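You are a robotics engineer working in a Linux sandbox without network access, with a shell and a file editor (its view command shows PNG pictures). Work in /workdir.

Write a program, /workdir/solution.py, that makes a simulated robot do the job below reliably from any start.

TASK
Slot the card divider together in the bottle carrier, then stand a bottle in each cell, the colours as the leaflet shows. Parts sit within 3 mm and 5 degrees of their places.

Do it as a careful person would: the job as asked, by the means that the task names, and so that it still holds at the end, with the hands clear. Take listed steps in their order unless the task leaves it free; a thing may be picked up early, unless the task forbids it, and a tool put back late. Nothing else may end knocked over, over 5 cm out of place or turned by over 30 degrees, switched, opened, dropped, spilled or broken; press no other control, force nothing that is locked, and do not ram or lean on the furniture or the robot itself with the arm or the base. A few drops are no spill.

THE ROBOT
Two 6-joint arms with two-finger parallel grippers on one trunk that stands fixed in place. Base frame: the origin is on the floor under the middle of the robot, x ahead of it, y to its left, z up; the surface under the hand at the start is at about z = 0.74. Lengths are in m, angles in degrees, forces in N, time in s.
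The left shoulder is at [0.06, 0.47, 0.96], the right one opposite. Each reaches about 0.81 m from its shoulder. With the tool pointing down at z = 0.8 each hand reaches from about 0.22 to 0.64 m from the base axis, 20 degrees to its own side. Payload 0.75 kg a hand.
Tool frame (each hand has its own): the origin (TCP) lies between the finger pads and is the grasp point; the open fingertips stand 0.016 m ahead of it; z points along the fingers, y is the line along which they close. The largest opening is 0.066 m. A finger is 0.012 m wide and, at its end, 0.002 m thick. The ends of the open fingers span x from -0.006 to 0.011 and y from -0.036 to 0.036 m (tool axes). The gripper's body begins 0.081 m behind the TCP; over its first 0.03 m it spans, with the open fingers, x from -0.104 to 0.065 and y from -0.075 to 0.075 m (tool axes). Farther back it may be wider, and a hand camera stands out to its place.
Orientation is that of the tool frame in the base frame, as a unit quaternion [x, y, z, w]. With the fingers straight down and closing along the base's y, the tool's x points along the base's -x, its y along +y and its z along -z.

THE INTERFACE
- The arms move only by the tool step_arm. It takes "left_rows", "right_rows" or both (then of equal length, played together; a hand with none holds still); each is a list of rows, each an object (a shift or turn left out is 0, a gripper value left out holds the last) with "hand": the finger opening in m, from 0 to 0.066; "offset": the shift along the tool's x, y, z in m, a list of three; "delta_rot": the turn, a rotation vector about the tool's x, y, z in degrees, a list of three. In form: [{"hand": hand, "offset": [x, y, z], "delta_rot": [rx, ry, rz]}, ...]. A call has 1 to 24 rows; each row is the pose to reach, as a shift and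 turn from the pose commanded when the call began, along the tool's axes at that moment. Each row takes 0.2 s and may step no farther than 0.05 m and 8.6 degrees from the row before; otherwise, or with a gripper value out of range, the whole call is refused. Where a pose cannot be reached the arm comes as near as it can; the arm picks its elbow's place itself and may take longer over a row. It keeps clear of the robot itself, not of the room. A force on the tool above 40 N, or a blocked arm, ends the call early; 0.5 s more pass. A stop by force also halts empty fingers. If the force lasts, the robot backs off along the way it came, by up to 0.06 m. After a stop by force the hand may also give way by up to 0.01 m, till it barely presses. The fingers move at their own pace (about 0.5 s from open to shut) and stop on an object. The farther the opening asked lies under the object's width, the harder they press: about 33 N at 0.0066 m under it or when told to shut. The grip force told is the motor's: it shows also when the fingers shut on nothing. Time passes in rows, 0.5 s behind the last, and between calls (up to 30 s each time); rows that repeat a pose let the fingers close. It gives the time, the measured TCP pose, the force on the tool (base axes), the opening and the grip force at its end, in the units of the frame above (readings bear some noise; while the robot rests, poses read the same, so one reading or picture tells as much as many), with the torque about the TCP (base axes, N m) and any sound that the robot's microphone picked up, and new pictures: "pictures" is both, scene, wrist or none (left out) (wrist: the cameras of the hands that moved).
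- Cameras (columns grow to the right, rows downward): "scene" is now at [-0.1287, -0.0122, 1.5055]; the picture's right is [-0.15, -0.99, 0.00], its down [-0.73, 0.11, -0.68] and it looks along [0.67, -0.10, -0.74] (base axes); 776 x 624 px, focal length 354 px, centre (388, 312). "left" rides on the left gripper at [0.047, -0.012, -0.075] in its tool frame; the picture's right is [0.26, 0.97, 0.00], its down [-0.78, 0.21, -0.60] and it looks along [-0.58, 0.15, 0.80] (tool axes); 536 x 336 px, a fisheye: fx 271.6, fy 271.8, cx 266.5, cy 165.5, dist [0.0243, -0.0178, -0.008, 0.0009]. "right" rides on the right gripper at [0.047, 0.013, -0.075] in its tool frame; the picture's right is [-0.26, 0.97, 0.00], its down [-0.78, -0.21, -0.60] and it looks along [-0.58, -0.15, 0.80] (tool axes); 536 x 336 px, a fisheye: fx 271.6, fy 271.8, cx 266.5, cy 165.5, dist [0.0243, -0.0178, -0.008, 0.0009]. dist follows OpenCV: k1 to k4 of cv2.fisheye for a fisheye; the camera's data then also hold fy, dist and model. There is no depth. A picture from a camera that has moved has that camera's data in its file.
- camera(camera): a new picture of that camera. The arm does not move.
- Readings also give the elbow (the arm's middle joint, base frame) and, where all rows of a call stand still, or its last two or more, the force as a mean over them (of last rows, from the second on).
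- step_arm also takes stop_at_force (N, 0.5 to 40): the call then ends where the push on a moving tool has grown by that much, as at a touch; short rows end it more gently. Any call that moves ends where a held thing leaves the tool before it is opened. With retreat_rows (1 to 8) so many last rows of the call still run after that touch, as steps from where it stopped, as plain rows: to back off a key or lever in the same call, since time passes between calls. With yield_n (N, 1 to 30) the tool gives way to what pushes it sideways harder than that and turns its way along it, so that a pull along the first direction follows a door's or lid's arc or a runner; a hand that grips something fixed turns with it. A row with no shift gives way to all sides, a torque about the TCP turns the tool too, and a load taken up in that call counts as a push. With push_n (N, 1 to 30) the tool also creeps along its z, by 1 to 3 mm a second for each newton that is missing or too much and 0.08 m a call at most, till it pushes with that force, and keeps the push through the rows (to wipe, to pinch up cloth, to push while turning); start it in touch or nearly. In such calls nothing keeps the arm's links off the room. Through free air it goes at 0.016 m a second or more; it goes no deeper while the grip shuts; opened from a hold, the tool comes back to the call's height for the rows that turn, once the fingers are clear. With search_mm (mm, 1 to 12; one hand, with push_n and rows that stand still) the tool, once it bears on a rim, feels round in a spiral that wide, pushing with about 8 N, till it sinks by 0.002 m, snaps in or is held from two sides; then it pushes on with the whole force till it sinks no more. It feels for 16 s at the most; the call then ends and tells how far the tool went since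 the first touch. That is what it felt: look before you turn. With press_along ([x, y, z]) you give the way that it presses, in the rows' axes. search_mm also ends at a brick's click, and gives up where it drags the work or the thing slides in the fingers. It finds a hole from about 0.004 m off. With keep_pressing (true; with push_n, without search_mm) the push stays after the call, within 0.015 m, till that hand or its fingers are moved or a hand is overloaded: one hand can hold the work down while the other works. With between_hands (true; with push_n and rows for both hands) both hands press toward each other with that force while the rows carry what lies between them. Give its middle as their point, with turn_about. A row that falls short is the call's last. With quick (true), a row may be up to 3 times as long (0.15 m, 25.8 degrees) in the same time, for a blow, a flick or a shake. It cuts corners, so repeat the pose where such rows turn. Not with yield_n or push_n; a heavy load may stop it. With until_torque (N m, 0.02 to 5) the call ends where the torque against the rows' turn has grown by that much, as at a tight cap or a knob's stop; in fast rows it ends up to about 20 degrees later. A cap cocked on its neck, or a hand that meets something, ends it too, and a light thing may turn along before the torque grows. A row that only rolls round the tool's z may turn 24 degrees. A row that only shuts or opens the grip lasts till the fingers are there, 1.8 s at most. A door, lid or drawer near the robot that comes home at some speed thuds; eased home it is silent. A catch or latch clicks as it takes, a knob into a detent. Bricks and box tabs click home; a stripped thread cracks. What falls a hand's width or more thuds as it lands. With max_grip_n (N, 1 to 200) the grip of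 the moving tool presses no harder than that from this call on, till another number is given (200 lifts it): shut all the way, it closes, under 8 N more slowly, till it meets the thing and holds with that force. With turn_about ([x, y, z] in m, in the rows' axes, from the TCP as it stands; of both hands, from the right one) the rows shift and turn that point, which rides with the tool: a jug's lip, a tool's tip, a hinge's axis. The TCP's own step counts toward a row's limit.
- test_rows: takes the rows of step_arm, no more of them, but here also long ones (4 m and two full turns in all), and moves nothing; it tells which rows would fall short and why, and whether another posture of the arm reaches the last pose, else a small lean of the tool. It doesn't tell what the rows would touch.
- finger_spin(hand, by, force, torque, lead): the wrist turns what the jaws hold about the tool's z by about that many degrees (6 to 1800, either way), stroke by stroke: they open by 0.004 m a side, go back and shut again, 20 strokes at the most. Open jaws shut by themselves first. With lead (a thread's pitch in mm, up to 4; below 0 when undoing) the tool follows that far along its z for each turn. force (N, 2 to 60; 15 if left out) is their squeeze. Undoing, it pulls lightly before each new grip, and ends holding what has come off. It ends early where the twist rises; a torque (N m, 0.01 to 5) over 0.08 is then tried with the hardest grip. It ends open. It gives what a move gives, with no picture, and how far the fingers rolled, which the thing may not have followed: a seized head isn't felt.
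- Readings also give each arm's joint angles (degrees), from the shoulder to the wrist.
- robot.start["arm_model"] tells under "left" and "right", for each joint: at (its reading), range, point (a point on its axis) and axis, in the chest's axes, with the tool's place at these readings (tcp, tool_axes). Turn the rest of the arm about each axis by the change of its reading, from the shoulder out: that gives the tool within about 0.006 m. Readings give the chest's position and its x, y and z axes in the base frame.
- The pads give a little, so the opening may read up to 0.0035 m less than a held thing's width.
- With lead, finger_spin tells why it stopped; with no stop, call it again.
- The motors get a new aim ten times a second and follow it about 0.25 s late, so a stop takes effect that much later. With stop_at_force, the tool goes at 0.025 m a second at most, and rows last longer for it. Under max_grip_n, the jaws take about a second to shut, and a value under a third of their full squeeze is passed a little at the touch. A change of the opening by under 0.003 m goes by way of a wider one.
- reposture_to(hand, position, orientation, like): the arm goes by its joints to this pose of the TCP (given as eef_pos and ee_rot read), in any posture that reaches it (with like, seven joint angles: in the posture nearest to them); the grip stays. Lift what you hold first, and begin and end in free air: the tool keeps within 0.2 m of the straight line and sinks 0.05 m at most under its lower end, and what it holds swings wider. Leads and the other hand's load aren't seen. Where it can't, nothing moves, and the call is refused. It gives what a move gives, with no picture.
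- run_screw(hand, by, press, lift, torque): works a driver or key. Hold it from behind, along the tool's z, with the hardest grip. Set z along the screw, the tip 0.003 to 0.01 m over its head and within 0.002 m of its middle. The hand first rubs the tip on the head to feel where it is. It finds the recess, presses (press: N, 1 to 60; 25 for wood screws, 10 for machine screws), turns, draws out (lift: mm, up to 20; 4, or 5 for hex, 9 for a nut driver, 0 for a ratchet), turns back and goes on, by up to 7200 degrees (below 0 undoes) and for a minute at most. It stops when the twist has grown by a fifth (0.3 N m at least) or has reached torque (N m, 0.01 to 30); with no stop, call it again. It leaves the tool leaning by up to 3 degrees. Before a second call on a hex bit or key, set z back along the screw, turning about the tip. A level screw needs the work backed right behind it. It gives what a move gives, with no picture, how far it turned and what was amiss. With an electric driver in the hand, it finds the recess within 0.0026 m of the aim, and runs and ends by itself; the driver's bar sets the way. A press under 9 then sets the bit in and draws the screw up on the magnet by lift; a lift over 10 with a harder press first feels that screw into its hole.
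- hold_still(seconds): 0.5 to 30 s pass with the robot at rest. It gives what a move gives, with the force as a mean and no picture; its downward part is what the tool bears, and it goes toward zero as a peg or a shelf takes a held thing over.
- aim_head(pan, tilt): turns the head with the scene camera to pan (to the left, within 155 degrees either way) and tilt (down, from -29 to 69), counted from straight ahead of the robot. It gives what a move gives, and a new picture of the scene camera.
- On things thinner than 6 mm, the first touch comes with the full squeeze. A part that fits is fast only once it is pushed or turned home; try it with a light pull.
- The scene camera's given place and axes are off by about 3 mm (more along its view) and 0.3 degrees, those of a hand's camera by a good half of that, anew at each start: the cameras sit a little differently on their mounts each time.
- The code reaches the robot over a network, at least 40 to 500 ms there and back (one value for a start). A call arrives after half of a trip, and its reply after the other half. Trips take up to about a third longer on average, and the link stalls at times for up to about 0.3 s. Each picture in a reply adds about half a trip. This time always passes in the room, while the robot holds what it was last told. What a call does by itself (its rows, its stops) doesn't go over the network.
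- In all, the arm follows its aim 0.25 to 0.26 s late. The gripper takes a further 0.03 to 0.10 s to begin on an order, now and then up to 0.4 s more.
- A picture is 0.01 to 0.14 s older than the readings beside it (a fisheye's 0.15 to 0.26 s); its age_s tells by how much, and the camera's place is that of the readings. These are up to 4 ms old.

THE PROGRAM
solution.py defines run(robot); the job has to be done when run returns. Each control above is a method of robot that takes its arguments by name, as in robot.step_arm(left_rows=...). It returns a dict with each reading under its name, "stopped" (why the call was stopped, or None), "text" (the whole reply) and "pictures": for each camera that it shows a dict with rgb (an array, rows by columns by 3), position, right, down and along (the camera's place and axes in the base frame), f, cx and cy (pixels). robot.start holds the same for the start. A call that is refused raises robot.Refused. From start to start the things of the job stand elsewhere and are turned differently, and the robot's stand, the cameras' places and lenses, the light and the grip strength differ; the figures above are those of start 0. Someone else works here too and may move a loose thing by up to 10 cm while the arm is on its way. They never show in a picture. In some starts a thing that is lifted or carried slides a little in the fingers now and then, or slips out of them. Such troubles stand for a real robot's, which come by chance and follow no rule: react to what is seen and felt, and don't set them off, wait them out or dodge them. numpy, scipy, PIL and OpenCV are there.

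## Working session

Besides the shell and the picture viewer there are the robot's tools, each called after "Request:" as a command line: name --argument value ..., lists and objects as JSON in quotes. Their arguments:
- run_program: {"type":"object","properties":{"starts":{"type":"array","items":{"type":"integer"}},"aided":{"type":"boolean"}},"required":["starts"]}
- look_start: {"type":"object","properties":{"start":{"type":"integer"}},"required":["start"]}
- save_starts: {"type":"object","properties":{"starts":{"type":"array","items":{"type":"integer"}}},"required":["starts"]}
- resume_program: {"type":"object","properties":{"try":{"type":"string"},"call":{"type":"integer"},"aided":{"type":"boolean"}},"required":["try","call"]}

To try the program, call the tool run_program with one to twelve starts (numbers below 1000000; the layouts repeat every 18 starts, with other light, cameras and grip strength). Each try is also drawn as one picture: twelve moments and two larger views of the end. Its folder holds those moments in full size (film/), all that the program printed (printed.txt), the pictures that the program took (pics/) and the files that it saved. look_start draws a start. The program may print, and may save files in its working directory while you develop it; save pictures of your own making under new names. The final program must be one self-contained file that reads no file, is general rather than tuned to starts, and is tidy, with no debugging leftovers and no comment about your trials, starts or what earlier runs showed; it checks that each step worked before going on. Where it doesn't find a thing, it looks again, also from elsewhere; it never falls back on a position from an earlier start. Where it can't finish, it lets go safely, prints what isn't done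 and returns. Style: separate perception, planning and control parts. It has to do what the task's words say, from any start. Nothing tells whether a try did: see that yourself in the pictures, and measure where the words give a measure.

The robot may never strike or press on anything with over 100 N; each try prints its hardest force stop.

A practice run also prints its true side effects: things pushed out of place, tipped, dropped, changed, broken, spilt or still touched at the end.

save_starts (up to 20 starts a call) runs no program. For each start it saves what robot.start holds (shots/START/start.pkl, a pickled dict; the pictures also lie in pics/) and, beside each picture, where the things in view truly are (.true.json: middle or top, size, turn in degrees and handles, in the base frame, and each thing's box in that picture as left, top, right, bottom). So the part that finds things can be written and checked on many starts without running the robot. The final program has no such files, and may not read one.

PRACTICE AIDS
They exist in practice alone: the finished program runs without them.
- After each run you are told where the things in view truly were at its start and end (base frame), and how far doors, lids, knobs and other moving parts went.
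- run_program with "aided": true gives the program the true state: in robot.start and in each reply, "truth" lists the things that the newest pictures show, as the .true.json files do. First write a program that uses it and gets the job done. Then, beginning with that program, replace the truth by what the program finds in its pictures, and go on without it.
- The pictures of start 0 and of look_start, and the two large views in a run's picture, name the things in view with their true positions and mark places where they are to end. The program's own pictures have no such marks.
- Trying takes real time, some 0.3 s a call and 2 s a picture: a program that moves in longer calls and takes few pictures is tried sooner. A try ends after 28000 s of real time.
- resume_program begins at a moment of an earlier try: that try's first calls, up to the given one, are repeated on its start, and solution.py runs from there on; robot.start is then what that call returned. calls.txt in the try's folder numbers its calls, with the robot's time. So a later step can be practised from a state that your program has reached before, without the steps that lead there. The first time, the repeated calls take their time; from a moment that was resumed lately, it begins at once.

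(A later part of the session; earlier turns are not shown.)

```bash
cd /workdir && cat dev/lib.py dev/replay.py dev/sl.py dev/s1.py; ls runs shots; ls runs/009*; cat runs/009_start13/trace.txt | head -150
```

```text
import glob,pickle,sys,time,json
for _f in sorted(glob.glob('/workdir/src/*.py')): exec(compile(open(_f).read(),_f,'exec'))
np.set_printoptions(precision=2,suppress=True,linewidth=200)
U=np.r_[[MM]*3,[DEG]*3]
def paint(view,things,others=(),sc=1,mask=True,text=''):
    im=np.clip(view.colours*120,0,255).astype(np.uint8)[...,::-1]
    im=cv2.resize(im,None,fx=sc,fy=sc,interpolation=cv2.INTER_CUBIC)
    if mask:
        m=cv2.resize(view.lens.mask(view.opening).astype(np.uint8),None,fx=sc,fy=sc)
        cv2.drawContours(im,cv2.findContours(m,cv2.RETR_LIST,cv2.CHAIN_APPROX_SIMPLE)[0],-1,(255,128,0),1)
    for t in things:
        o=Outline(view,t,list({*things,*others}),t.top)
        for (u,v),h in zip(o.pixels,o.hits()):
            cv2.circle(im,(int(((u+.5)*sc-.5)*16),int(((v+.5)*sc-.5)*16)),12,(0,255,255) if h>.5 else (0,0,255),-1,cv2.LINE_AA,4)
    cv2.putText(im,text,(5,15),0,.5,(0,255,255))
    return im
def tile(ims,cols,out='/workdir/dev/a.png'):
    h=max(i.shape[0] for i in ims);w=max(i.shape[1] for i in ims)
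    ims=[cv2.copyMakeBorder(i,0,h-i.shape[0],0,w-i.shape[1],0) for i in ims]
    while len(ims)%cols: ims.append(np.zeros_like(ims[0]))
    cv2.imwrite(out,np.vstack([np.hstack(ims[i:i+cols]) for i in range(0,len(ims),cols)]))
KIND={'long divider strip':'long','short divider strip':'short','miniature bottle':'bottle','bottle carrier':'carrier'}
def layout(i):
    seen={}
    for f in glob.glob(f'/workdir/shots/{i%18}/pics/*.true.json'):
        for t in json.load(open(f))['things']:
            if t['name'] in KIND:seen[tuple(t['centre'])]=Thing(KIND[t['name']],on_table(*t['centre'][:2],t['yaw']*DEG,.002*('carr' in t['name'])))
    return list(seen.values())
def revive(x,ids=None):
    ids={} if ids is None else ids
    if isinstance(x,list):return [revive(y,ids) for y in x]
    if x['T']=='play':return Play(revive(x['members'],ids),x['spread'],x['pivot'])
    if id(x) not in ids:
        if x['T']=='thing':ids[id(x)]=Thing(x['kind'],x['pose'],x['colour'])
        else:
            L=Lens.__new__(Lens);L.__dict__.update(x['lens'],masks={});v=ids[id(x)]=View(cv2.imread(x['file'])[...,::-1],L,x['pose'],x['balls'],x['opening']);v.file=x['file']
    return ids[id(x)]
def looks(run): return pickle.load(open(f'/workdir/runs/{run}/looks.pkl','rb'))
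"""replay.py RUN...: replays a run with its own solution.py and stores every locate()/find_parts() input in RUN/looks.pkl"""
import sys,pickle,cv2,types,numpy as np,os
class Stop(BaseException):pass
class Replay:
    class Refused(Exception):pass
    def __init__(s,run): s.run=run;s.start,s.log=pickle.load(open(run+'/log.pkl','rb'));s.i=0;s.n=0;s.names=sorted((f for f in os.listdir(run+'/pics') if f.endswith('png') and not f.startswith('000')),key=lambda f:int(f.split('_')[0]))
    def __getattr__(s,name):
        def call(**k):
            if s.i>=len(s.log) or s.log[s.i][0]!=name: print('diverged',s.i,name);raise Stop
            o=s.log[s.i][2];s.i+=1
            if isinstance(o,str):raise s.Refused(o)
            s.n+=1;o=dict(o,pictures={c:dict(p) for c,p in o['pictures'].items()})
            for c,p in o['pictures'].items():
                f=f'/workdir/{s.run}/pics/'+s.names.pop(0);assert c in f;p['rgb']=cv2.imread(f)[...,::-1].copy();s.last=f
            return o
        return call
for run in sys.argv[1:]:
    m=types.ModuleType('sol');sys.modules['sol']=m;exec(compile(open(run+'/solution.py').read(),'sol','exec'),m.__dict__);R=Replay(run);out=[]
    vi=m.View.__init__
    def init(s,*a,vi=vi,**k):vi(s,*a,**k);s.file=R.last
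    m.View.__init__=init
    def dump(x,ids):
        if isinstance(x,(list,tuple)):return [dump(y,ids) for y in x]
        if isinstance(x,m.Play):return dict(T='play',members=dump(x.members,ids),spread=x.spread.copy(),pivot=x.pivot.copy())
        if id(x) not in ids:
            ids[id(x)]=dict(T='thing',kind=x.kind,pose=x.pose.copy(),colour=x.colour) if isinstance(x,m.Thing) else dict(T='view',file=x.file,pose=x.pose.copy(),balls=x.balls,opening=x.opening,lens={k:v for k,v in vars(x.lens).items() if k!='masks'})
        return ids[id(x)]
    loc=m.locate
    def locate(*a,loc=loc,**k):
        e=dict(n=R.n,what='look',args=dump(a[:5],{}),truth=list(m._D.fresh),carrier=dump(m._D.job.table.carrier,{}));e['ok']=loc(*a,**k);e['after']=dump(a[:5],{});out.append(e);return e['ok']
    m.locate=locate
    fp=m.Table.find_parts
    def find_parts(t,views,*a,fp=fp):
        out.append(dict(n=R.n,what='parts',args=dump([views,t.things(),m._D.job.scene],{}),truth=[t for e in R.log[max(R.i-90,0):R.i] if isinstance(e[2],dict) for t in e[2].get('truth') or []]));return fp(t,views,*a)
    m.Table.find_parts=find_parts
    so=sys.stdout;sys.stdout=open(os.devnull,'w')
    try:m.run(R,'/tmp/replay.txt',None);sys.stdout=so
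    except Stop:sys.stdout=so;print(run,'diverged at',R.n,'of',len(R.log))
    pickle.dump(out,open(run+'/looks.pkl','wb'));print(run,len(out),[e['n'] for e in out if not e.get('ok',1)])
"""sl.py scale cols run:n ...: refit stored looks with the current source and draw them"""
from lib import *
sc=float(sys.argv[1]);ims=[]
for a in sys.argv[3:]:
    run,n=a.split(':');e=[e for e in looks(run) if e['n']==int(n) and e['what']=='look'][0];views,things,plays,others,sought=revive(e['args'])
    ok=locate(views,things,plays,others,sought);print(a,ok,[(t.name,[round(float(support([v],t,others)),2) for v in views]) for t in things])
    for v in views:
        im=paint(v,things,others,sc);c=(v.project((things[0].top+things[0].pose[:3,3])/2)*sc).astype(int);x=np.clip(c[0]-200,0,im.shape[1]-400);y=np.clip(c[1]-200,0,max(im.shape[0]-400,0))
        im=im[y:y+400,x:x+400].copy();cv2.putText(im,a,(5,15),0,.5,(0,255,255));ims.append(im)
tile(ims,int(sys.argv[2]))
from lib import *
e=[e for e in looks('009_start13') if e['what']=='parts'][0];views,things,scene=revive(e['args'])
lv=Level(views,TABLE+BOTTLE_HEIGHT,things)
for b in lv.matches(Thing('bottle',on_table(0,0),'blue'),1,8)+[Thing('bottle',on_table(.697,-.391),'blue')]:
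    confirm(views,[b],things,0);print(b.pose[:2,3]*100,likeness(views,b,things),np.array([support([v],b,things,0) for v in views]))
ims=[cv2.resize(paint(v,[b]+things,text=str(k)),None,fx=.6,fy=.6) for k,v in enumerate(views)]
e=looks('009_start0')[0];im=cv2.imread('runs/009_start0/pics/'+sorted(f for f in __import__('os').listdir('runs/009_start0/pics') if 'scene.png' in f)[-1])[140:342,230:552]
tile(ims+[im],5)
runs:
002_start3
003_start0
004_start0
004_start1
005_start1
006_start1
007_start0
008_start0
009_start0
009_start13
009_start2
009_start6

shots:
0
1
10
11
12
13
14
15
16
17
2
3
4
5
6
7
8
9
runs/009_start0:
calls.txt
film
film.png
log.pkl
looks.pkl
pics
printed.txt
solution.py
trace.txt

runs/009_start13:
calls.txt
film
film.png
log.pkl
looks.pkl
pics
printed.txt
solution.py
trace.txt

runs/009_start2:
calls.txt
film
film.png
log.pkl
looks.pkl
pics
printed.txt
solution.py
trace.txt

runs/009_start6:
calls.txt
film
film.png
log.pkl
looks.pkl
pics
printed.txt
solution.py
trace.txt
[3 6s]     mv l 17 free [ 311.   561.4 1073.5] e [ 1.  -0.5  0.8 -0.   0.1  0.1] F [2.2, 0.0, 1.4] q [ 20. -20. 108.   0.  88. -42.]
[4 9s]     mv r 9 free [ 311.  -561.4 1073.5] e [-0.1  0.  -0.5  0.2  0.1  0. ] F [3.2, -0.9, -0.2] q [-20. -20. 108.   0.  88. -37.]
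[7 20s]     mv r 22 free [ 470.8 -109.3  955.2] e [-0.2  0.   1.3  0.1 -0.2  0.1] F [-3.8, -2.4, -1.4] q [ 37.  33.  62.  12.  76. -55.]
[9 21s]   look True carrier [0.9] true[0.515, 0.1]-90 off[-3.6 -6.1  0.5] | mat [0.75]  moved [ -0.  -11.    5.1   1.2   1.4   0.2]
[10 26s]     mv r 19 free [ 398.7   51.8 1039.4] e [-1.2  2.3 -0.6  0.1  0.1  0. ] F [-1.8, -5.6, -0.9] q [ 74.  45.  45. -63.  74. -97.]
[12 28s]   look True carrier [0.97] true[0.515, 0.1]-90 off[-3.6 -6.1  0.5] | mat [0.67]  moved [-7.4  2.  -1.6  0.6 -0.1  1. ]
[13 31s]     mv r 10 free [ 462.4  -15.6 1039.2] e [ 1.3 -0.4 -1.1 -0.1  0.1 -0.4] F [2.4, 4.3, -1.4] q [  51.   19.   89.  -30.   11. -149.]
[15 32s]   look True carrier [0.98] true[0.515, 0.1]-90 off[-3.6 -6.1  0.5] | mat [0.98]  moved [-0.8  0.3 -1.  -0.2 -0.  -0.1]
[16 36s]     mv r 15 free [ 572.7 -123.   946.3] e [-0.6  0.4  0.5  0.2 -0.1 -0. ] F [-4.1, -2.6, -0.5] q [  30.   37.   63.   21.   50. -130.]
[18 38s]   look True carrier [0.91] true[0.515, 0.1]-90 off[-3.6 -6.1  0.5] | mat [0.79]  moved [ 0.4 -0.2  1.2  0.2 -0.  -0. ]
[19 40s]     mv r 4 free [ 572.1 -123.3  946.1] e [ 0.2  0.1  0.2  0.3  0.2 -0. ] F [-2.3, -1.3, -0.4] q [  30.   37.   63.   21.   50. -130.]
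[21 41s]   look True carrier [0.88] true[0.515, 0.1]-90 off[-3.6 -6.1  0.5] | mat [0.8]  moved [ 0.2 -0.1  0.5  0.  -0.   0. ]
[22 44s]     mv r 9 free [ 432.4 -171.3 1028.4] e [ 0.4  1.4 -0.4  0.2  0.2  0.1] F [3.5, 2.6, 1.1] q [  44.   22.   67.  -10.   85. -121.]
[24 45s]   look True carrier [0.96] true[0.515, 0.1]-90 off[-3.4 -6.4  0.5] | mat [0.97]  moved [ 1.  -0.1  0.5  0.  -0.2 -0.1] [ 0.1 -0.3  0.   0.   0.  -0.1]
[26 55s]     mv r 42 free [ 641.7 -191.9 1002.5] e [ 0.8 -0.3  1.8  0.1 -0.5  0.1] F [-4.5, -1.4, 0.6] q [ 15.  47.  41.  44.  69. 112.]
[28 56s]   look True carrier [0.9] true[0.515, 0.1]-90 off[-2.7 -6.9  0.5] | mat [0.66]  moved [0.2 0.9 1.  0.2 0.1 0. ] [ 0.7 -0.5  0.   0.   0.   0. ]
[29 60s]     mv r 12 free [ 650.1 -449.3 1056.4] e [-2.  -1.9 -1.  -0.2  0.3 -0.2] F [5.6, -0.3, 0.3] q [ -6.  32.  53.  27.  72. 127.]
[31 61s]   look True carrier [0.77]  | mat [0.69]  moved [0.1 1.1 0.6 0.2 0.1 0. ] [-0.4 -0.6  0.   0.   0.   0. ]
[32 64s]     mv r 13 free [ 371.3 -460.5 1056. ] e [ 1.8 -1.3 -1.4 -0.2  0.1  0. ] F [0.8, -1.2, 0.9] q [ -3. -30. 127.  12.  48. 156.]
[34 66s]   look True carrier [0.81]  | mat [0.76]  moved [ 0.4 -0.1  2.   0.1 -0.1 -0. ] [ 0.1 -0.1  0.   0.   0.  -0.1]
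[35 68s]     mv r 8 free [ 311.2 -566.3 1076.4] e [-0.6  1.7 -0.5 -0.2  0.3  0.2] F [-1.4, 1.2, -1.8] q [-19. -20. 108.  -0.  88. 155.]
[36 73s]     mv l 21 free [545.7 137.4 999.6] e [-1.1  1.5 -0.1  0.3 -0.4 -0.2] F [-4.1, 2.2, -0.6] q [-20.  35.  64. -50.  69. -96.]
[38 74s]   look True carrier [0.99] true[0.515, 0.1]-90 off[-3.  -7.7  0.5] | mat [0.97]  moved [ 0.3 -8.6  8.7 -2.1 -0.2  1.3]
[40 83s]     mv l 29 free [318.5 206.9 946.9] e [-0.1 -1.5 -0.3 -0.1  0.   0.2] F [0.5, -3.2, -0.6] q [-63.   2. 118.  42.  61.  -8.]
[42 84s]   look True carrier [0.78] true[0.515, 0.1]-90 off[-3.  -7.7  0.5] | mat [0.94]  moved [-1.7  2.9 -2.3  1.2  1.1  1. ]
[43 89s]     mv l 19 free [ 413.7  162.  1038.7] e [ 0.1  0.1 -2.9  0.1  0.4 -0. ] F [0.6, -1.7, -1.5] q [-54.  -2. 118.  80.  35.  84.]
[45 90s]   look True carrier [0.89] true[0.515, 0.1]-90 off[-3.  -7.7  0.5] | mat [0.83]  moved [ 0.4 -1.1  0.3  0.1  0.  -0.1]
[46 95s]     mv l 16 free [401.8 287.3 947.6] e [ 0.2 -0.5  1.4 -0.3 -0.1  0.1] F [1.7, -1.7, -0.3] q [-32.  -8. 128.  24.  27.  56.]
[48 96s]   look True carrier [0.89] true[0.515, 0.1]-90 off[-3.  -7.7  0.5] | mat [0.85]  moved [ 0.3  1.   0.8 -0.  -0.2  0.2]
[49 100s]     mv l 9 free [524.8 305.5 961.9] e [ 0.3  1.8  0.8  0.1 -0.1  0. ] F [-5.0, 1.0, -1.0] q [-13.  29.  68. -12.  84.  94.]
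[51 101s]   look True carrier [0.85] true[0.515, 0.1]-90 off[-3.  -7.7  0.5] | mat [0.97]  moved [-0.1  0.8  0.2  0.1 -0.2  0. ]
[52 104s]     mv l 9 free [ 378.6  395.5 1029.1] e [-0.1 -0.4 -0.8  0.1 -0.1 -0.1] F [3.4, -1.3, 0.1] q [-18.  -3. 101.  12.  86.  71.]
[54 105s]   look True carrier [0.87] true[0.515, 0.1]-90 off[-2.4 -6.4  0.5] | mat [0.9]  moved [ 0.1  0.6 -0.4  0.1  0.   0.1] [ 0.6  1.3  0.   0.   0.  -0. ]
[55 109s]     mv l 13 free [ 497.8  270.1 1029.3] e [-0.3  0.8 -0.   0.2 -0.1 -0. ] F [-5.9, 2.4, -2.7] q [-24.  36.  43.   1. 112.  -9.]
[57 110s]   look True carrier [0.96] true[0.515, 0.1]-90 off[-2.8 -6.6  0.5] | mat [0.97]  moved [ 0.1  1.  -0.1  0.  -0.  -0. ] [-0.4 -0.2  0.   0.   0.   0.1]
[59 118s]     mv l 29 free [544.  105.3 988.1] e [ 1.3 -0.2  0.4  0.3 -0.1  0.2] F [3.0, -2.4, -0.6] q [-45.  24.  91.  80.  27.  89.]
[61 119s]   look True carrier [0.99] true[0.515, 0.1]-90 off[-3.2 -6.7  0.5] | mat [0.98]  moved [ 0.1  0.7 -0.5  0.1  0.   0. ] [-0.4 -0.1  0.   0.   0.   0. ]
[61 119s] LEAFLET ['clear', 'green', 'amber', 'blue', 'blue', 'amber', 'green', 'clear']
[61 119s] PARTS 16.0s 17
[61 119s]     long strip [638.  373.8] 0.81 err[ 1.2  0.5 -0.5] lean 0.0/0
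[61 119s]     short strip [497.  292.8] 0.89 err[ 0.2 -0.5 -0.5] lean 0.0/0
[61 119s]     short strip [496.5 363.8] 0.88 err[-0.3  0.5 -0.5] lean 0.0/0
[61 119s]     short strip [496.5 434.2] 0.78 err[-0.3  0.9 -0.5] lean 0.0/0
[61 119s]     blue bottle [ 290.1 -192. ] 0.76 err[ 1.3 -0.3 -0.5] lean 0.0/0
[61 119s]     amber bottle [ 531.1 -149.5] 0.75 err[ 0.3  0.2 -0.5] lean 0.0/0
[61 119s]     amber bottle [ 462.4 -383.8] 0.66 err[ 1.6 -0.1 -0.5] lean 0.0/0
[61 119s]     green bottle [609.4 -48.7] 0.79 err[-0.4  1.  -0.5] lean 0.0/0
[61 119s]     green bottle [ 464.2 -297.1] 0.75 err[ 0.4 -0.4 -0.5] lean 0.0/0
[61 119s]     clear bottle [411.3  93.3] 0.96 err[-0.5 -1.  -0.5] lean 0.0/0
[61 119s]     clear bottle [ 749.8 -218.7] 0.87 err[ 0.   2.  -0.5] lean 0.0/0
[61 119s] !! Trouble: no part found for: back cell 1.
[65 144s]     mv l 26 free [ 309.4  552.2 1075.7] e [ 0.6  0.2  0.2  0.  -0.1  0.4] F [2.3, -0.1, 1.7] q [ 20. -20. 108.  -0.  88.  88.]
[67 152s]     mv r 32 free [ 171.2  -88.1 1027.8] e [ 0.4  1.5 -0.1  0.1  0.   0.1] F [-0.5, -2.4, -0.7] q [72. 15. 78.  5. 94. 42.]
[69 154s]   look True carrier [0.82]  | mat [0.93]  moved [ 0.4  0.5  0.4  0.  -0.1  0. ] [-0.2  0.1 -0.   0.   0.  -0. ]
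[70 159s]     mv r 22 free [ 617.3 -191.7  987.8] e [-1.3 -1.4 -0.1 -0.1 -0.1 -0.2] F [-6.8, -1.3, 0.6] q [12. 50. 46. 60. 77. 91.]
[72 160s]   look True carrier [0.89] true[0.515, 0.1]-90 off[-2.7 -6.7  0.5] | mat [0.7]  moved [ 0.2  0.1  0.3  0.  -0.  -0.1] [ 0.7 -0.1  0.   0.   0.   0. ]
[73 163s]     mv r 11 free [ 613.2 -415.4 1055.7] e [ 1.7 -0.5 -3.6  0.2  0.2 -0.1] F [5.6, 0.6, 0.8] q [ -2.  23.  68.  27.  65. 126.]
[75 165s]   look True carrier [0.8]  | mat [0.59]  moved [-0.2  0.6  0.4  0.1  0.1 -0. ] [ 0.2 -0.4  0.   0.   0.   0.1]
[76 169s]     mv r 15 free [ 294.8 -450.9 1049.1] e [ 1.3 -1.2  0.  -0.2 -0.1  0.1] F [2.5, -1.6, 1.5] q [-25. -48. 144.  44.  60. 110.]
[78 170s]   look True carrier [0.79]  | mat [0.88]  moved [ 0.3 -0.3  1.3  0.2  0.1  0. ] [-0.3 -0.3  0.   0.   0.  -0. ]
[79 173s]     mv r 10 free [ 311.  -565.8 1076.9] e [-1.3  0.7 -0.4  0.1  0.  -0.1] F [-2.9, -0.2, -2.3] q [-20. -20. 108.   0.  88. 110.]
[80 175s]     mv l 8 free [ 313.2  414.8 1029.5] e [-0.1 -0.1 -0.3  0.1  0.  -0.1] F [0.8, 0.6, 1.4] q [-18. -14. 112.  11.  88.  57.]
[82 177s]   look True carrier [0.84]  | mat [0.86]  moved [ 0.2  0.2 -0.   0.   0.   0. ] [-0.1  1.1 -0.   0.   0.  -0. ]
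[83 180s]     mv l 10 free [ 513.2  414.8 1029.5] e [-0.3  0.3  2.2  0.  -0.  -0.1] F [-3.6, 0.6, -2.2] q [-11.  24.  63.  12.  98.  65.]
[85 181s]   look True carrier [0.93] true[0.515, 0.1]-90 off[-2.8 -6.4  0.5] | mat [0.94]  moved [-0.2  0.6 -0.2  0.   0.  -0. ] [ 0.  -0.3  0.   0.   0.  -0. ]
[86 185s]     mv l 16 free [ 515.4  108.5 1050.2] e [-0.4 -0.3 -1.2 -0.1 -0.   0.1] F [-1.5, 2.9, -0.6] q [-52.  31.  61.  51.  72. 103.]
[88 186s]   look True carrier [0.99] true[0.515, 0.1]-90 off[-3.2 -6.7  0.5] | mat [0.97]  moved [ 0.2  0.4 -0.3  0.1 -0.  -0. ] [-0.4 -0.2  0.   0.   0.  -0. ]
[88 186s] LEAFLET ['clear', 'green', 'amber', 'blue', 'blue', 'amber', 'green', 'clear']
[88 186s] PARTS 7.8s 7
[88 186s]     long strip [637.7 374.1] 0.93 err[ 0.8  0.8 -0.5] lean 0.0/0
[88 186s]     short strip [497.2 293.1] 0.87 err[ 0.4 -0.2 -0.5] lean 0.0/0
[88 186s]     short strip [496.5 433.8] 0.87 err[-0.3  0.5 -0.5] lean 0.0/0
[88 186s]     short strip [496.9 363.4] 0.87 err[ 0.   0.  -0.5] lean 0.0/0
[88 186s]     blue bottle [ 290.2 -192.3] 0.7 err[ 1.4 -0.7 -0.5] lean 0.0/0
[88 186s]     blue bottle [ 697.4 -391.6] 0.68 err[ 0.6  0.1 -0.5] lean 0.0/0
[88 186s]     amber bottle [ 531.8 -150.1] 0.83 err[ 1.  -0.5 -0.5] lean 0.0/0
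[88 186s]     amber bottle [ 462.3 -383.7] 0.79 err[ 1.5 -0.  -0.5] lean 0.0/0
[88 186s]     green bottle [610.1 -49.7] 0.77 err[ 0.3 -0.  -0.5] lean 0.0/0
[88 186s]     green bottle [ 464.8 -296.5] 0.74 err[ 1.   0.1 -0.5] lean 0.0/0
[88 186s]     clear bottle [411.5  93.4] 0.94 err[-0.3 -1.  -0.5] lean 0.0/0
[88 186s]     clear bottle [ 750.3 -219.4] 0.83 err[ 0.5  1.3 -0.5] lean 0.0/0
[88 186s] PLAN 0.1s ('long strip', array([637.7, 374.1, 740. ]), 'long grooves', [('left', 35, 2.0)])
[90 205s]     mv l 40 free [622.8 397.9 974. ] e [ 0.4  0.4  0.  -0.  -0.5 -0.2] F [-5.0, -1.3, 0.0] q [  4.  53.  30. -33. 100. -91.]
[92 206s]   look True long strip [0.69] err[-0.  -0.2 -0.5] lean 0.0/0 moved [-0.1  0.1 -0.   0.  -0.1  0. ] [-0.9 -1.   0.   0.   0.   0.1]
[93 209s]     mv l 9 free [636.8 398.1 847. ] e [ 0.9 -1.2 -1.7  0.1  0.1 -0.3] F [-1.3, -0.7, 1.5] q [  4.  61.  38. -32.  87. -82.]
[95 210s]   look True long strip [0.93] err[-0.3  0.5 -0.5] lean 0.0/0 moved [ 0.1 -0.1 -0.2  0.   0.  -0. ] [-0.3  0.7  0.   0.   0.   0.1]
[96 212s]     mv l 3 free [636.4 398.8 812. ] e [ 1.7  1.3  0.7 -0.1  0.  -0. ] F [0.7, -0.1, 0.9] q [  4.  63.  40. -33.  83. -79.]
[97 213s]     mv l 1 free [636.4 398.8 812. ] e [ 0.6  1.   0.7 -0.2 -0.3 -0.1] F [7.4, 0.5, -1.3] q [  4.  63.  41. -33.  82. -79.]
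[98 214s]     grip l 0.0 0.002 e [-0.3 -0.2  0.4  0.1 -0.1 -0.1] F [8.1, 0.3, -0.3]
[99 217s]     mv l 11 free [623.5 398.5 975.2] e [-0.3 -0.9  0.2  0.  -0.2 -0.3] F [-0.1, 0.2, -2.7] q [  4.  52.  29. -33. 100. -91.]
[99 217s] PLAN 0.0s ('long strip', array([623.7, 371.9, 902.2]), 'long grooves', [('left', 35, 0.7)])
[100 221s]     mv l 13 free [511.8 119.2 981.2] e [ 0.8  0.1 -0.7  0.3  0.1 -0.1] F [6.1, -2.5, 0.3] q [ -28.   34.   63.  -30.   71. -109.]
[102 230s]     mv r 37 free [488.4 -31.3 873.2] e [-1.4  1.6  0.2  0.   0.   0.2] F [-5.5, -3.7, -0.2] q [ 41.  49.  54.  21.  61. -58.]
[103 231s]     mv l 6 free [511.8 119.2 892.2] e [-0.2  0.2  1.9  0.1 -0.3  0.4] F [0.2, -0.8, 1.9] q [ -28.   38.   73.  -34.   59. -101.]
[106 233s]   look True long strip [0.87, 0.71] err[-0.3  0.6  0.2] lean 0.4/0 | carrier [0.87, 0.8] true[0.515, 0.1]-90 off[-2.9 -6.1  0.5] | mat [0.97, 0.95]  moved [ 0.3  0.3 -0.4  0.   0.1 -0. ] [ 0.5 -0.8 -0.6  0.  -0.1  0. ] [ 0.2  0.6 -0.   0.   0.  -0. ] [ 0.2  0.7  1.5  0.1 -0.  -0. ]
[107 235s]     mv l 2 free [512.  118.3 880. ] e [-1.1  1.5  0.3 -0.1  0.1  0.1] F [-4.1, 2.9, -0.2] q [ -28.   39.   72.  -32.   58. -102.]
[108 236s]     mv l 1 free [512.  118.3 880. ] e [-1.3  0.6  0.4  0.2 -0.1 -0. ] F [-3.6, 1.4, 0.2] q [ -28.   39.   72.  -32.   59. -102.]
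[109 236s]     mv l 1 free [512.  118.3 880. ] e [-0.4 -0.1  0.2  0.  -0.1  0. ] F [-3.9, 2.2, -0.4] q [ -28.   39.   72.  -32.   59. -102.]
[112 238s]   look True long strip [0.84, 0.76] err[-0.1  0.4  0.2] lean 2.6/3 | carrier [0.9, 0.79] true[0.515, 0.1]-90 off[-2.9 -6.2  0.5] | mat [0.94, 0.95]  moved [ 0.3  0.1 -0.1 -0.   0.  -0. ] [ 0.3 -0.5 -0.5  0.  -0.   0. ] [ 0.  -0.1 -0.   0.   0.  -0. ] [ 0.2  0.1  0.  -0.   0.   0. ]
[113 239s]     mv l 1 free [512.  118.2 879.9] e [-0.1 -0.3 -0.2  0.  -0.   0. ] F [-2.7, 1.7, 0.4] q [ -28.   39.   72.  -32.   59. -102.]
[114 240s]     mv l 3 touch [512.  118.4 869.9] e [-0.2 -0.7 -0.4 -0.1  0.1  0.1] F [0.1, 0.1, 1.0] q [ -28.   40.   72.  -32.   58. -102.]
[115 241s]     mv l 1 touch [512.  113.9 868.9] e [ 0.1  2.2 -0.8 -0.1  0.   0.1] F [-4.1, 3.5, 0.8] q [ -29.   40.   72.  -32.   57. -102.]
[116 243s]     mv l 4 touch [512.  116.6 854.3] e [1.2 1.9 0.7 0.  0.1 0.4] F [-0.1, 1.4, 1.6] q [-28.  41.  74. -37.  55. -97.]
[117 245s]     mv l 8 touch [512.  119.1 818.8] e [ 0.8 -0.2  0.4 -0.3 -0.   0.1] F [-1.2, 1.0, 2.1] q [-27.  45.  75. -39.  51. -93.]
[120 246s]   look True long strip [0.8, 0.83] err[-0.4 -0.4 -0.1] lean 0.5/0 | carrier [0.88, 0.9] true[0.515, 0.099]-90 off[-2.8 -5.7  0.5] | mat [0.83, 0.96]  moved [ 0.   0.  -0.4 -0.   0.  -0.1] [ 0.3 -0.2 -0.4  0.  -0.   0. ] [ 0.1 -0.5  0.   0.   0.   0. ] [ 0.1 -0.4 -0.5 -0.1  0.2 -0.3]
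[121 248s]     grip l 0.016 0.0156 e [ 0.1  0.4 -1.5  0.  -0.  -0. ] F [0.2, -0.5, 0.9]
[122 250s]     mv l 7 free [512.8 119.2 912.1] e [ 0.4  0.3 -2.1 -0.2 -0.  -0.2] F [-0.1, -0.3, -2.1] q [ -27.   37.   71.  -34.   61. -101.]
[123 252s]     grip l 0.066 0.0657 e [ 0.7  0.4  1.8  0.2 -0.   0.1] F [-0.1, 0.3, -1.5]
[126 253s]   look True long strip [0.93, 0.89] err[-0.6 -0.2 -0.2] lean 0.1/0 | carrier [0.95, 0.86] true[0.515, 0.099]-90 off[-2.7 -5.9  0.5] | mat [0.98, 0.96]  moved [ 0.1  0.5 -0.3 -0.  -0.  -0.1] [ 0.3 -0.3 -0.2  0.   0.   0. ] [ 0.1 -0.2 -0.   0.   0.   0. ] [ 0.5 -0.5  0.3 -0.1  0.1 -0. ]
[126 253s] PLAN 0.3s ('short strip', array([497.2, 293.1, 740. ]), 'middle slot', [('left', 12, 3.8)])
[128 264s]     mv l 42 free [468.2 293.2 974. ] e [ 0.1 -0.8  0.2 -0.2  0.1  0.4] F [2.9, -2.1, 0.3] q [-26.  12.  93.   8.  66. 153.]
[130 265s]   look True short strip [0.96] err[-0.3 -1.1 -0.5] lean 0.0/0 moved [-0.1  0.1 -0.1 -0.1 -0.   0. ] [-0.2 -0.1  0.   0.   0.   0.2]
[131 268s]     mv l 9 free [468. 293. 847.] e [-0.1  1.2  0.9 -0.2 -0.2  0.4] F [0.3, -0.1, 0.9] q [-25.  21. 104.  10.  44. 150.]
[133 269s]   look True short strip [0.93] err[-0.2 -1.  -0.5] lean 0.0/0 moved [-0.   0.  -0.1 -0.1 -0.   0. ] [0.1 0.1 0.  0.  0.  0. ]
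[134 271s]     mv l 3 free [468.1 293.1 812. ] e [-0.1 -0.8  1.2  0.1 -0.  -0. ] F [0.0, 0.0, 1.8] q [-26.  26. 105.  11.  39. 149.]
[135 272s]     grip l 0.0 0.0019 e [ 0.2  0.3 -0.4  0.2 -0.1  0.1] F [0.0, 0.5, 3.8]
[136 275s]     mv l 11 free [468.2 292.7 974.8] e [ 0.7 -2.6 -3.  -0.1  0.1 -0.5] F [-0.1, -0.6, -1.8] q [-26.  12.  92.   8.  66. 153.]
[136 275s] PLAN 0.0s ('short strip', array([497.7, 290.1, 899. ]), 'middle slot', [('left', 12, 2.3)])
[138 282s]     mv r 27 free [ 310.7 -566.1 1076.3] e [ 1.2 -0.7  2.5 -0.   0.1 -0. ] F [2.5, -0.9, 2.3] q [-20. -20. 107.  -0.  88. -58.]
[139 285s]     mv l 10 free [483.4  93.1 980.8] e [-1.2  1.4  0.1  0.1  0.4  0.1] F [-3.1, 3.5, -1.4] q [-44.  40.  46.  11.  87. 136.]
[140 290s]     mv r 24 free [480.7 -75.  895.9] e [ 1.7  2.7  2.9  0.1 -0.4 -0.3] F [-1.7, -1.4, 0.2] q [ 38.  39.  66.  23.  59. -62.]
[141 292s]     mv l 5 free [483.4  93.1 922.8] e [ 0.5 -1.6  2.9  0.  -0.2  0.2] F [0.6, -0.3, 1.8] q [-45.  40.  55.  11.  76. 134.]
[144 293s]   look True short strip [0.79, 0.46] err[-1.1 -1.1  0.2] lean 0.1/0 | carrier [0.98, 0.96] true[0.515, 0.099]-90 off[-2.8 -6.   0.5] | mat [0.97, 0.96]  moved [ 0.4  0.2 -0.1 -0.1 -0.  -0. ] [-0.1 -0.2 -0.2  0.   0.  -0. ] [-0.1 -0.2 -0.   0.   0.   0.1] [ 0.4  0.3  1.2 -0.   0.2 -0.1]
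[145 295s]     mv l 2 free [483.3  92.8 906.6] e [ 0.7 -0.9  0.3 -0.  -0.1  0.1] F [0.0, 0.3, 1.4] q [-45.  41.  58.  12.  73. 133.]
[146 296s]     mv l 1 free [483.3  92.8 906.6] e [ 0.4 -0.7 -0.2 -0.  -0.1  0.1] F [4.3, -4.8, 0.1] q [-45.  41.  58.  12.  73. 133.]
[149 297s]   look True short strip [0.76, 0.58] err[-0.5 -0.5 -0.1] lean 0.4/0 | carrier [0.98, 0.94] true[0.515, 0.099]-90 off[-2.8 -6.1  0.5] | mat [0.97, 0.96]  moved [ 0.3  0.2  0.1 -0.1 -0.  -0. ] [ 0.  -0.4 -0.1  0.   0.  -0. ] [-0.  -0.1  0.   0.   0.   0. ] [ 0.2  0.3  0.  -0.1 -0.3 -0. ]
[150 298s]     mv l 1 free [483.3  92.7 906.7] e [ 0.1 -0.5  3.2 -0.1 -0.2  0. ] F [-3.7, 3.3, -1.2] q [-45.  41.  58.  11.  74. 133.]
[151 299s]     mv l 1 free [483.3  92.7 906.7] e [-0.7 -0.4  0.3 -0.1  0.  -0. ] F [0.0, -0.4, 1.1] q [-45.  41.  58.  11.  73. 133.]
[152 301s]     mv l 4 touch [483.3  92.7 888.7] e [-0.1  0.6  0.2 -0.   0.2 -0.2] F [0.1, -1.2, 1.8] q [-45.  42.  60.  11.  71. 133.]
[153 302s]     mv l 3 touch [487.9  92.7 881.6] e [ 0.9  0.9  0.3 -0.  -0.3 -0.1] F [-4.2, 3.5, -0.3] q [-43.  46.  53.   7.  77. 136.]
[156 303s]   look True short strip [0.8, 0.7] err[-0.2 -0.4 -0.6] lean 5.4/6 | carrier [0.98, 0.94] true[0.515, 0.099]-90 off[-2.8 -5.9  0.5] | mat [0.94, 0.97]  moved [ 0.3  0.3 -0.1 -0.   0.  -0. ] [-0.3  0.1  0.1  0.   0.   0. ] [0.1 0.2 0.  0.  0.  0. ] [ 0.3  0.2 -0.5  0.   0.1  0. ]
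[157 305s]     mv l 3 touch [487.5  92.9 872. ] e [ 1.5  0.6 -0.2  0.1  0.2 -0.1] F [0.6, 1.1, 0.7] q [-43.  47.  53.   7.  76. 136.]
[158 306s]     mv l 1 touch [491.9  92.9 871. ] e [-0.5 -1.1 -1.7  0.1  0.3 -0.1] F [-7.6, 4.3, 2.1] q [-43.  48.  52.   7.  77. 137.]
[159 308s]     mv l 5 touch [485.8  92.9 855.1] e [-1.6  0.8 -5.1  0.2  0.1 -0.3] F [1.0, -3.0, 0.4] q [-44.  44.  63.  12.  65. 133.]
[160 310s]     mv l 7 touch [483.3  92.9 819.6] e [ 0.9  0.8  0.8  0.1 -0.1 -0.2] F [0.9, -0.8, 2.0] q [-44.  46.  65.  12.  61. 132.]
[163 311s]   look True short strip [0.88, 0.77] err[-0.7 -0.6 -0.3] lean 0.8/0 | carrier [0.88, 0.95] true[0.517, 0.099]-90 off[-2.9 -6.   0.5] | mat [0.58, 0.96]  moved [ 0.4  0.1  0.  -0.  -0.  -0. ] [ 0.  -0.  -0.2 -0.   0.  -0. ] [ 1.8 -0.1  0.   0.   0.  -0.3] [ 0.1  0.1  0.7 -0.2  0.9 -0.2]
[164 313s]     grip l 0.016 0.0159 e [-0.7  0.5 -1.2  0.1  0.1 -0. ] F [-0.5, 0.6, 1.0]
[165 315s]     mv l 7 free [483.5  93.9 913.7] e [-2.2  0.6 -0.3  0.1  0.2 -0.5] F [0.0, 0.3, -1.5] q [-45.  40.  58.  11.  74. 134.]
[166 317s]     grip l 0.066 0.0659 e [ 0.2 -0.7  3.9 -0.2 -0.   0.1] F [0.3, -0.6, -1.4]
[169 318s]   look True short strip [0.97, 0.72] err[ 0.5 -0.8  0.1] lean 0.1/0 | carrier [0.99, 0.98] true[0.517, 0.099]-90 off[-3.  -6.1  0.5] | mat [0.97, 0.97]  moved [-0.   0.2  0.2 -0.   0.  -0. ] [ 0.  -0.2 -0.1 -0.  -0.   0. ] [-0.1 -0.   0.   0.   0.  -0. ] [-0.5  0.2  0.6  0.1 -0.1 -0.1]
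[169 318s] PLAN 0.3s ('short strip', array([496.9, 363.4, 740. ]), 'right slot', [('left', 20, 3.8)])
[170 323s]     mv l 13 free [467.9 363.4 974. ] e [-0.4 -0.1 -1.9 -0.1  0.1  0.1] F [3.6, -1.8, 0.3] q [-17.   3. 106.  10.  53. 160.]
[172 324s]   look True short strip [0.95] err[ 0.2 -0.6 -0.5] lean 0.0/0 moved [-0.1  0.  -0.1 -0.1 -0.   0. ] [ 0.4 -0.1  0.   0.   0.   0. ]
[173 327s]     mv l 9 free [468.2 363.3 847. ] e [ 0.2  2.2 -0.9  0.1  0.1  0.7] F [0.1, 0.5, 1.4] q [-17.  15. 117.  15.  30. 153.]
[175 328s]   look True short strip [0.85] err[ 0.1 -0.7 -0.5] lean 0.0/0 moved [-0.   0.1 -0.1 -0.1  0.   0. ] [-0.1 -0.1  0.   0.   0.   0. ]
[176 330s]     mv l 3 free [468.1 363.2 812. ] e [1.2 0.5 1.1 0.1 0.2 0.2] F [1.0, 0.7, 0.9] q [-17.  20. 117.  16.  25. 151.]
[177 331s]     grip l 0.0 0.0017 e [-0.8 -0.1 -0.9  0.1  0.  -0.1] F [0.0, 0.1, 3.0]
[178 334s]     mv l 11 free [468.5 363.6 974.2] e [-0.7 -0.3 -2.   0.1 -0.1 -0.6] F [0.9, -0.1, -1.2] q [-17.   3. 106.  10.  53. 160.]
[178 334s] PLAN 0.0s ('short strip', array([496.6, 363.4, 900.1]), 'right slot', [('left', 20, 2.3)])
[180 340s]     mv r 25 free [ 310.7 -566.  1076.1] e [-0.3 -1.1 -0.5 -0.   0.1  0.1] F [2.4, -0.7, 1.9] q [-20. -20. 108.  -0.  88. -62.]
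```

```bash
cd /workdir && grep -n -B14 -A6 "blocked" runs/009_start2/trace.txt | cut -c1-260; grep -n -B8 -A3 "Trouble" runs/009_start13/trace.txt | tail -14 | cut -c1-260; tail -22 runs/009_start13/trace.txt | cut -c1-260
```

```text
147-[184 352s]     grip l 0.022 0.022 e [ 0.1  0.3 -0.7  0.1  0.1  0.1] F [-0.2, 0.2, 0.4]
148-[185 354s]     mv l 6 free [ 339.8  100.4 1045.2] e [-0.9 -0.7 -0.8  0.   0.1 -0. ] F [0.2, 0.1, -0.7] q [ -44.    5.   95.  -29.   58. -124.]
149-[185 354s] PLAN 0.2s ('short strip', array([338.8,  50.1, 911.9]), 'right slot', [('right', 35, 3.6)])
150-[187 364s]     mv r 43 free [489.7 -93.8 978.9] e [-0.  -0.7 -0.2 -0.  -0.1 -0.2] F [-2.2, -3.3, 0.2] q [  51.   27.   75.  -32.   57. -117.]
151-[189 372s]     mv l 30 free [532.4  91.4 896.7] e [-0.4 -0.9  2.1  0.3 -0.1  0.1] F [-5.9, 3.7, -1.1] q [-31.  53.  41. -26.  78.  76.]
152-[190 373s]     mv r 5 free [489.7 -93.8 920.9] e [ 0.2  0.2  0.6 -0.   0.2  0.1] F [-0.1, 0.2, 1.1] q [  50.   30.   81.  -35.   50. -111.]
153-[193 374s]   look True short strip [0.94, 0.63] err[-0.7  0.4 -0.2] lean 0.5/0 | carrier [0.99, 0.96] true[0.516, -0.05]-90 off[2.4 5.8 0.5] | mat [0.97, 0.71]  moved [-0.1  0.2 -0.2  0.   0.   0.1] [-0.1  0.1 -0.2 -0.   0.  -0. ] [ 0.2 -0.3  0.   0.   0. 
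154-[194 376s]     mv r 2 free [490.2 -93.1 907.2] e [ 0.9 -1.1  0.4 -0.1  0.  -0. ] F [0.5, 0.4, 0.5] q [  51.   31.   82.  -37.   48. -109.]
155-[195 377s]     mv r 1 free [490.2 -93.1 907.2] e [ 0.1 -0.6 -1.6 -0.2  0.1  0.1] F [-0.6, -1.3, 0.4] q [  51.   31.   82.  -37.   48. -109.]
156-[196 378s]     mv r 1 free [490.2 -93.1 907.2] e [-0.5 -1.1 -1.5 -0.4  0.2 -0.2] F [0.8, 0.6, 1.1] q [  51.   31.   82.  -37.   48. -109.]
157-[197 379s]     mv r 4 touch [490.2 -93.1 889.2] e [ 0.1  0.6  1.7  0.2  0.1 -0.2] F [-0.5, 0.0, 0.7] q [  51.   33.   83.  -38.   46. -107.]
158-[198 380s]     mv r 3 touch [494.8 -93.1 882. ] e [-0.5  0.6  1.9  0.4 -0.1 -0.1] F [-3.1, -3.2, 0.3] q [  49.   35.   79.  -30.   49. -115.]
159-[201 381s]   look True short strip [0.97, 0.7] err[0.1 0.1 0.4] lean 4.8/5 | carrier [0.97, 0.92] true[0.516, -0.05]-90 off[2.3 5.8 0.5] | mat [0.94, 0.96]  moved [-0.1  0.4 -0.2  0.1  0.   0. ] [-0.   0.1 -0.1  0.  -0.   0. ] [-0.1  0.   0.   0.   0.   0.
160-[202 383s]     mv r 3 touch [494.6 -93.2 872.3] e [ 2.   2.   6.5  0.4 -0.6  0.1] F [-0.7, 0.4, 5.8] q [  49.   35.   78.  -30.   48. -115.]
161:[202 383s] !! Trouble: the short strip is blocked on its way into the right slot.
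162-[203 384s]     mv l 3 free [533.1  91.6 932. ] e [ 0.9  0.1  0.8 -0.  -0.2  0.1] F [-6.8, 3.1, -1.5] q [-31.  53.  34. -26.  84.  74.]
163-[205 387s]     mv r 7 free [496.7 -91.1 976.6] e [-0.7  0.6 -0.6  0.2  0.1  0.2] F [-0.2, 0.1, 0.5] q [  49.   30.   69.  -25.   62. -124.]
164-[206 388s] PLAN 0.0s ('short strip', array([517.3, -90.3, 901.8]), 'right slot', [('right', 35, 2.0)])
165-[207 390s]     mv r 4 free [490.4 -93.2 980.5] e [-0.5  1.  -1.8  0.2  0.3  0.1] F [2.6, 5.1, 0.1] q [  50.   27.   74.  -31.   58. -118.]
166-[208 391s]     mv l 4 free [532.5  91.1 896.7] e [ 0.3 -0.2  0.5 -0.  -0.1  0.1] F [7.3, -4.7, -0.6] q [-31.  53.  41. -26.  78.  77.]
167-[209 393s]     mv r 5 free [490.4 -93.2 922.5] e [ 0.6 -0.5  1.8 -0.1 -0.2 -0.2] F [1.6, 0.6, 1.7] q [  50.   30.   80.  -35.   50. -112.]
54-[69 154s]   look True carrier [0.82]  | mat [0.93]  moved [ 0.4  0.5  0.4  0.  -0.1  0. ] [-0.2  0.1 -0.   0.   0.  -0. ]
--
274-[341 598s]     mv l 3 free [412.4  93.5 868. ] e [ 1.2  0.3 -0.3  0.2 -0.1  0. ] F [-0.3, -0.9, 2.1] q [-36.  28.  96. -41.  44. -97.]
275-[342 599s]     grip l 0.0 0.0174 e [ 0.  -0.  -0.4  0.   0.   0.1] F [0.0, 0.5, 2.8]
276-[343 602s]     mv l 11 free [ 413.7   93.9 1029.4] e [-1.3  0.2 -1.3  0.3  0.1 -0.4] F [0.7, -0.4, -1.8] q [ -36.   17.   80.  -28.   65. -117.]
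277-[343 602s] PLAN 0.2s ('clear bottle', array([412.2,  94.5, 900.7]), 'front cell 1', [('left', 35, 0.5)])
278-[344 604s]     mv l 6 free [ 490.9  168.3 1035.4] e [-1.7  1.   1.5  0.2 -0.  -0.1] F [-4.2, 1.9, -2.4] q [ -23.   23.   69.  -30.   76. -108.]
279-[346 612s]     mv r 33 free [338.2  86.3 895.6] e [-0.1  1.7  0.6  0.2 -0.1  0.1] F [-2.1, -5.6, 0.2] q [ 70.  47.  52. -21.  60.  47.]
280-[347 614s]     mv l 5 free [490.9 168.3 977.3] e [ 0.6  0.6  1.7 -0.1 -0.3  0.4] F [0.0, -0.1, -0.4] q [ -23.   25.   78.  -32.   67. -102.]
281-[350 615s]   look False clear bottle [0.5, 0.46] err[-0.  -1.3 -0.2] lean 0.2/1 | carrier [0.97, 0.98] true[0.518, 0.099]-90 off[-2.6 -6.2  0.5] | mat [0.97, 0.89]  moved [ 0.  0. -0. -0.  0. -0.] [ 0.  0.  0.  0. -0.  0.] [0. 0. 0. 0. 0. 0.] [ 0.  0.  0. 
282:[350 615s] !! Trouble: not seen where expected: carrier or clear bottle.
283-[351 618s]     mv l 4 free [ 491.2  169.  1029.3] e [ 0.7  0.6 -3.   0.1  0.1 -0.3] F [-0.3, -0.8, -2.9] q [ -23.   24.   71.  -31.   75. -107.]
284-[353 620s]     mv r 3 free [338.1  88.6 932. ] e [-1.4 -0.2  3.   0.3  0.3  0.2] F [-1.2, 0.2, -1.8] q [ 70.  46.  47. -20.  65.  44.]
285-[354 621s] PLAN 0.2s ('clear bottle', array([492.5, 169.8, 899.5]), 'front cell 1', [('left', 35, 0.5)])
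[541 954s]   look True clear bottle [0.66] err[ 0.2 -0.2 -0.5] lean 0.0/0 moved [ 0.  0. -0.  0.  0.  0.] [ 0.3 -1.   0.   0.   0.   0. ]
[542 957s]     mv r 9 free [ 750.6 -220.3  903. ] e [-0.9 -0.2 -1.6 -0.3  0.5 -0.1] F [-0.8, -1.1, 1.0] q [ 16.  60.  37.  32.  36. 137.]
[544 958s]   look True clear bottle [0.66] err[-0.  -1.  -0.5] lean 0.0/0 moved [0.1 0.1 0.6 0.1 0.  0. ] [-0.2 -0.7  0.   0.   0.   0. ]
[545 959s]     mv r 3 free [ 750.4 -221.   868. ] e [-0.5  0.8  1.8 -0.2  0.   0.1] F [1.1, 0.5, 1.3] q [ 16.  62.  39.  36.  33. 132.]
[546 960s]     grip r 0.0 0.0176 e [ 0.5  0.1 -0.5  0.  -0.3  0. ] F [1.2, 0.9, 1.2]
[547 963s]     mv r 11 free [ 732.9 -224.9 1031.4] e [-0.4  0.3 -1.5 -0.1  0.   0.2] F [1.3, -0.2, -2.4] q [ 16.  52.  29.  24.  50. 148.]
[547 963s] PLAN 0.3s ('clear bottle', array([ 732.5, -225.8,  900.5]), 'back cell 4', [('right', 54, 2.9)])
[548 968s]     mv r 14 free [ 540.    18.3 1037.4] e [-2.9  0.9 -1.9 -0.2  0.2  0.5] F [-2.2, -0.8, -2.5] q [ 38.  49.  33.  38.  59. 129.]
[549 974s]     mv l 24 free [ 418.1  160.3 1007.2] e [-0.1 -0.  -1.  -0.1  0.   0.3] F [3.4, -3.0, -0.6] q [-40.  21.  71.   1.  85.  20.]
[550 975s]     mv r 5 free [540.   18.3 979.4] e [ 1.  -0.3 -4.6 -0.1  0.  -0.2] F [2.2, 0.9, -0.2] q [ 38.  49.  46.  43.  50. 120.]
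[553 976s]   look True clear bottle [0.35, 0.64] err[ 0.3 -1.  -2.1] lean 1.4/0 | carrier [0.94, 0.96] true[0.518, 0.099]-90 off[-2.8 -6.3  0.5] | mat [0.94, 0.97]  moved [ 0.2  0.2  0.3 -0.  -0.1 -0.1] [ 0.5 -0.3 -0.1 -0.  -0.   0. ] [-0.2 -0.2  0.   0.   0. 
[554 978s]     mv r 1 free [542.   14.3 969.2] e [ 0.6  2.1 -0.4 -0.4 -0.1 -0. ] F [6.7, 5.7, -1.7] q [ 37.  49.  47.  46.  49. 117.]
[555 980s]     mv r 1 free [542.   14.3 969.2] e [-1.   1.  -0.5  0.2  0.  -0.1] F [1.5, 2.1, -1.3] q [ 37.  48.  49.  47.  48. 115.]
[556 980s]     mv r 1 free [542.   14.3 969.2] e [ 0.2 -1.   0.3  0.2 -0.1  0.1] F [-3.1, -3.2, -2.4] q [ 37.  48.  49.  47.  48. 115.]
[557 982s]     mv r 5 touch [542.   14.3 949.2] e [ 1.3  0.   1.9  0.2 -0.  -0.1] F [0.0, 0.5, 0.6] q [ 37.  49.  50.  49.  47. 113.]
[558 985s]     mv r 8 touch [538.1  18.4 918.2] e [ 2.  -1.3  3.2  0.1 -0.2 -0.1] F [1.0, -0.5, 1.4] q [ 37.  50.  53.  52.  43. 108.]
[559 987s]     mv r 9 touch [539.   17.3 877.2] e [-0.1 -0.   2.   0.3 -0.1 -0.2] F [1.0, 0.0, 1.4] q [ 37.  54.  56.  58.  40. 101.]
[560 988s]     grip r 0.029 0.0286 e [-0.3 -0.1 -1.7 -0.1 -0.1  0.2] F [-0.7, -0.9, 0.6]
[561 990s]     mv r 7 free [538.7  17.2 972.5] e [-1.6  0.8  4.7  0.5 -0.3  0.3] F [1.8, 1.0, -2.0] q [ 37.  47.  49.  48.  48. 115.]
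[562 992s]     grip r 0.066 0.0662 e [-0.5 -0.8  0.3 -0.4  0.1  0.1] F [-1.1, -0.3, -1.9]
[565 993s]   look True clear bottle [0.5, 0.69] err[ 0.2 -1.2 -0.8] lean 0.8/0 | carrier [0.77, 0.91] true[0.518, 0.099]-90 off[-2.7 -6.3  0.5] | mat [0.98, 0.97]  moved [-0.1  0.1 -0.2 -0.  -0.  -0. ] [ 0.4 -0.2  0.1 -0.  -0.   0. ] [ 0.1  0.   0.   0.   0.  
[565 993s] END cpu 96.407425657
```

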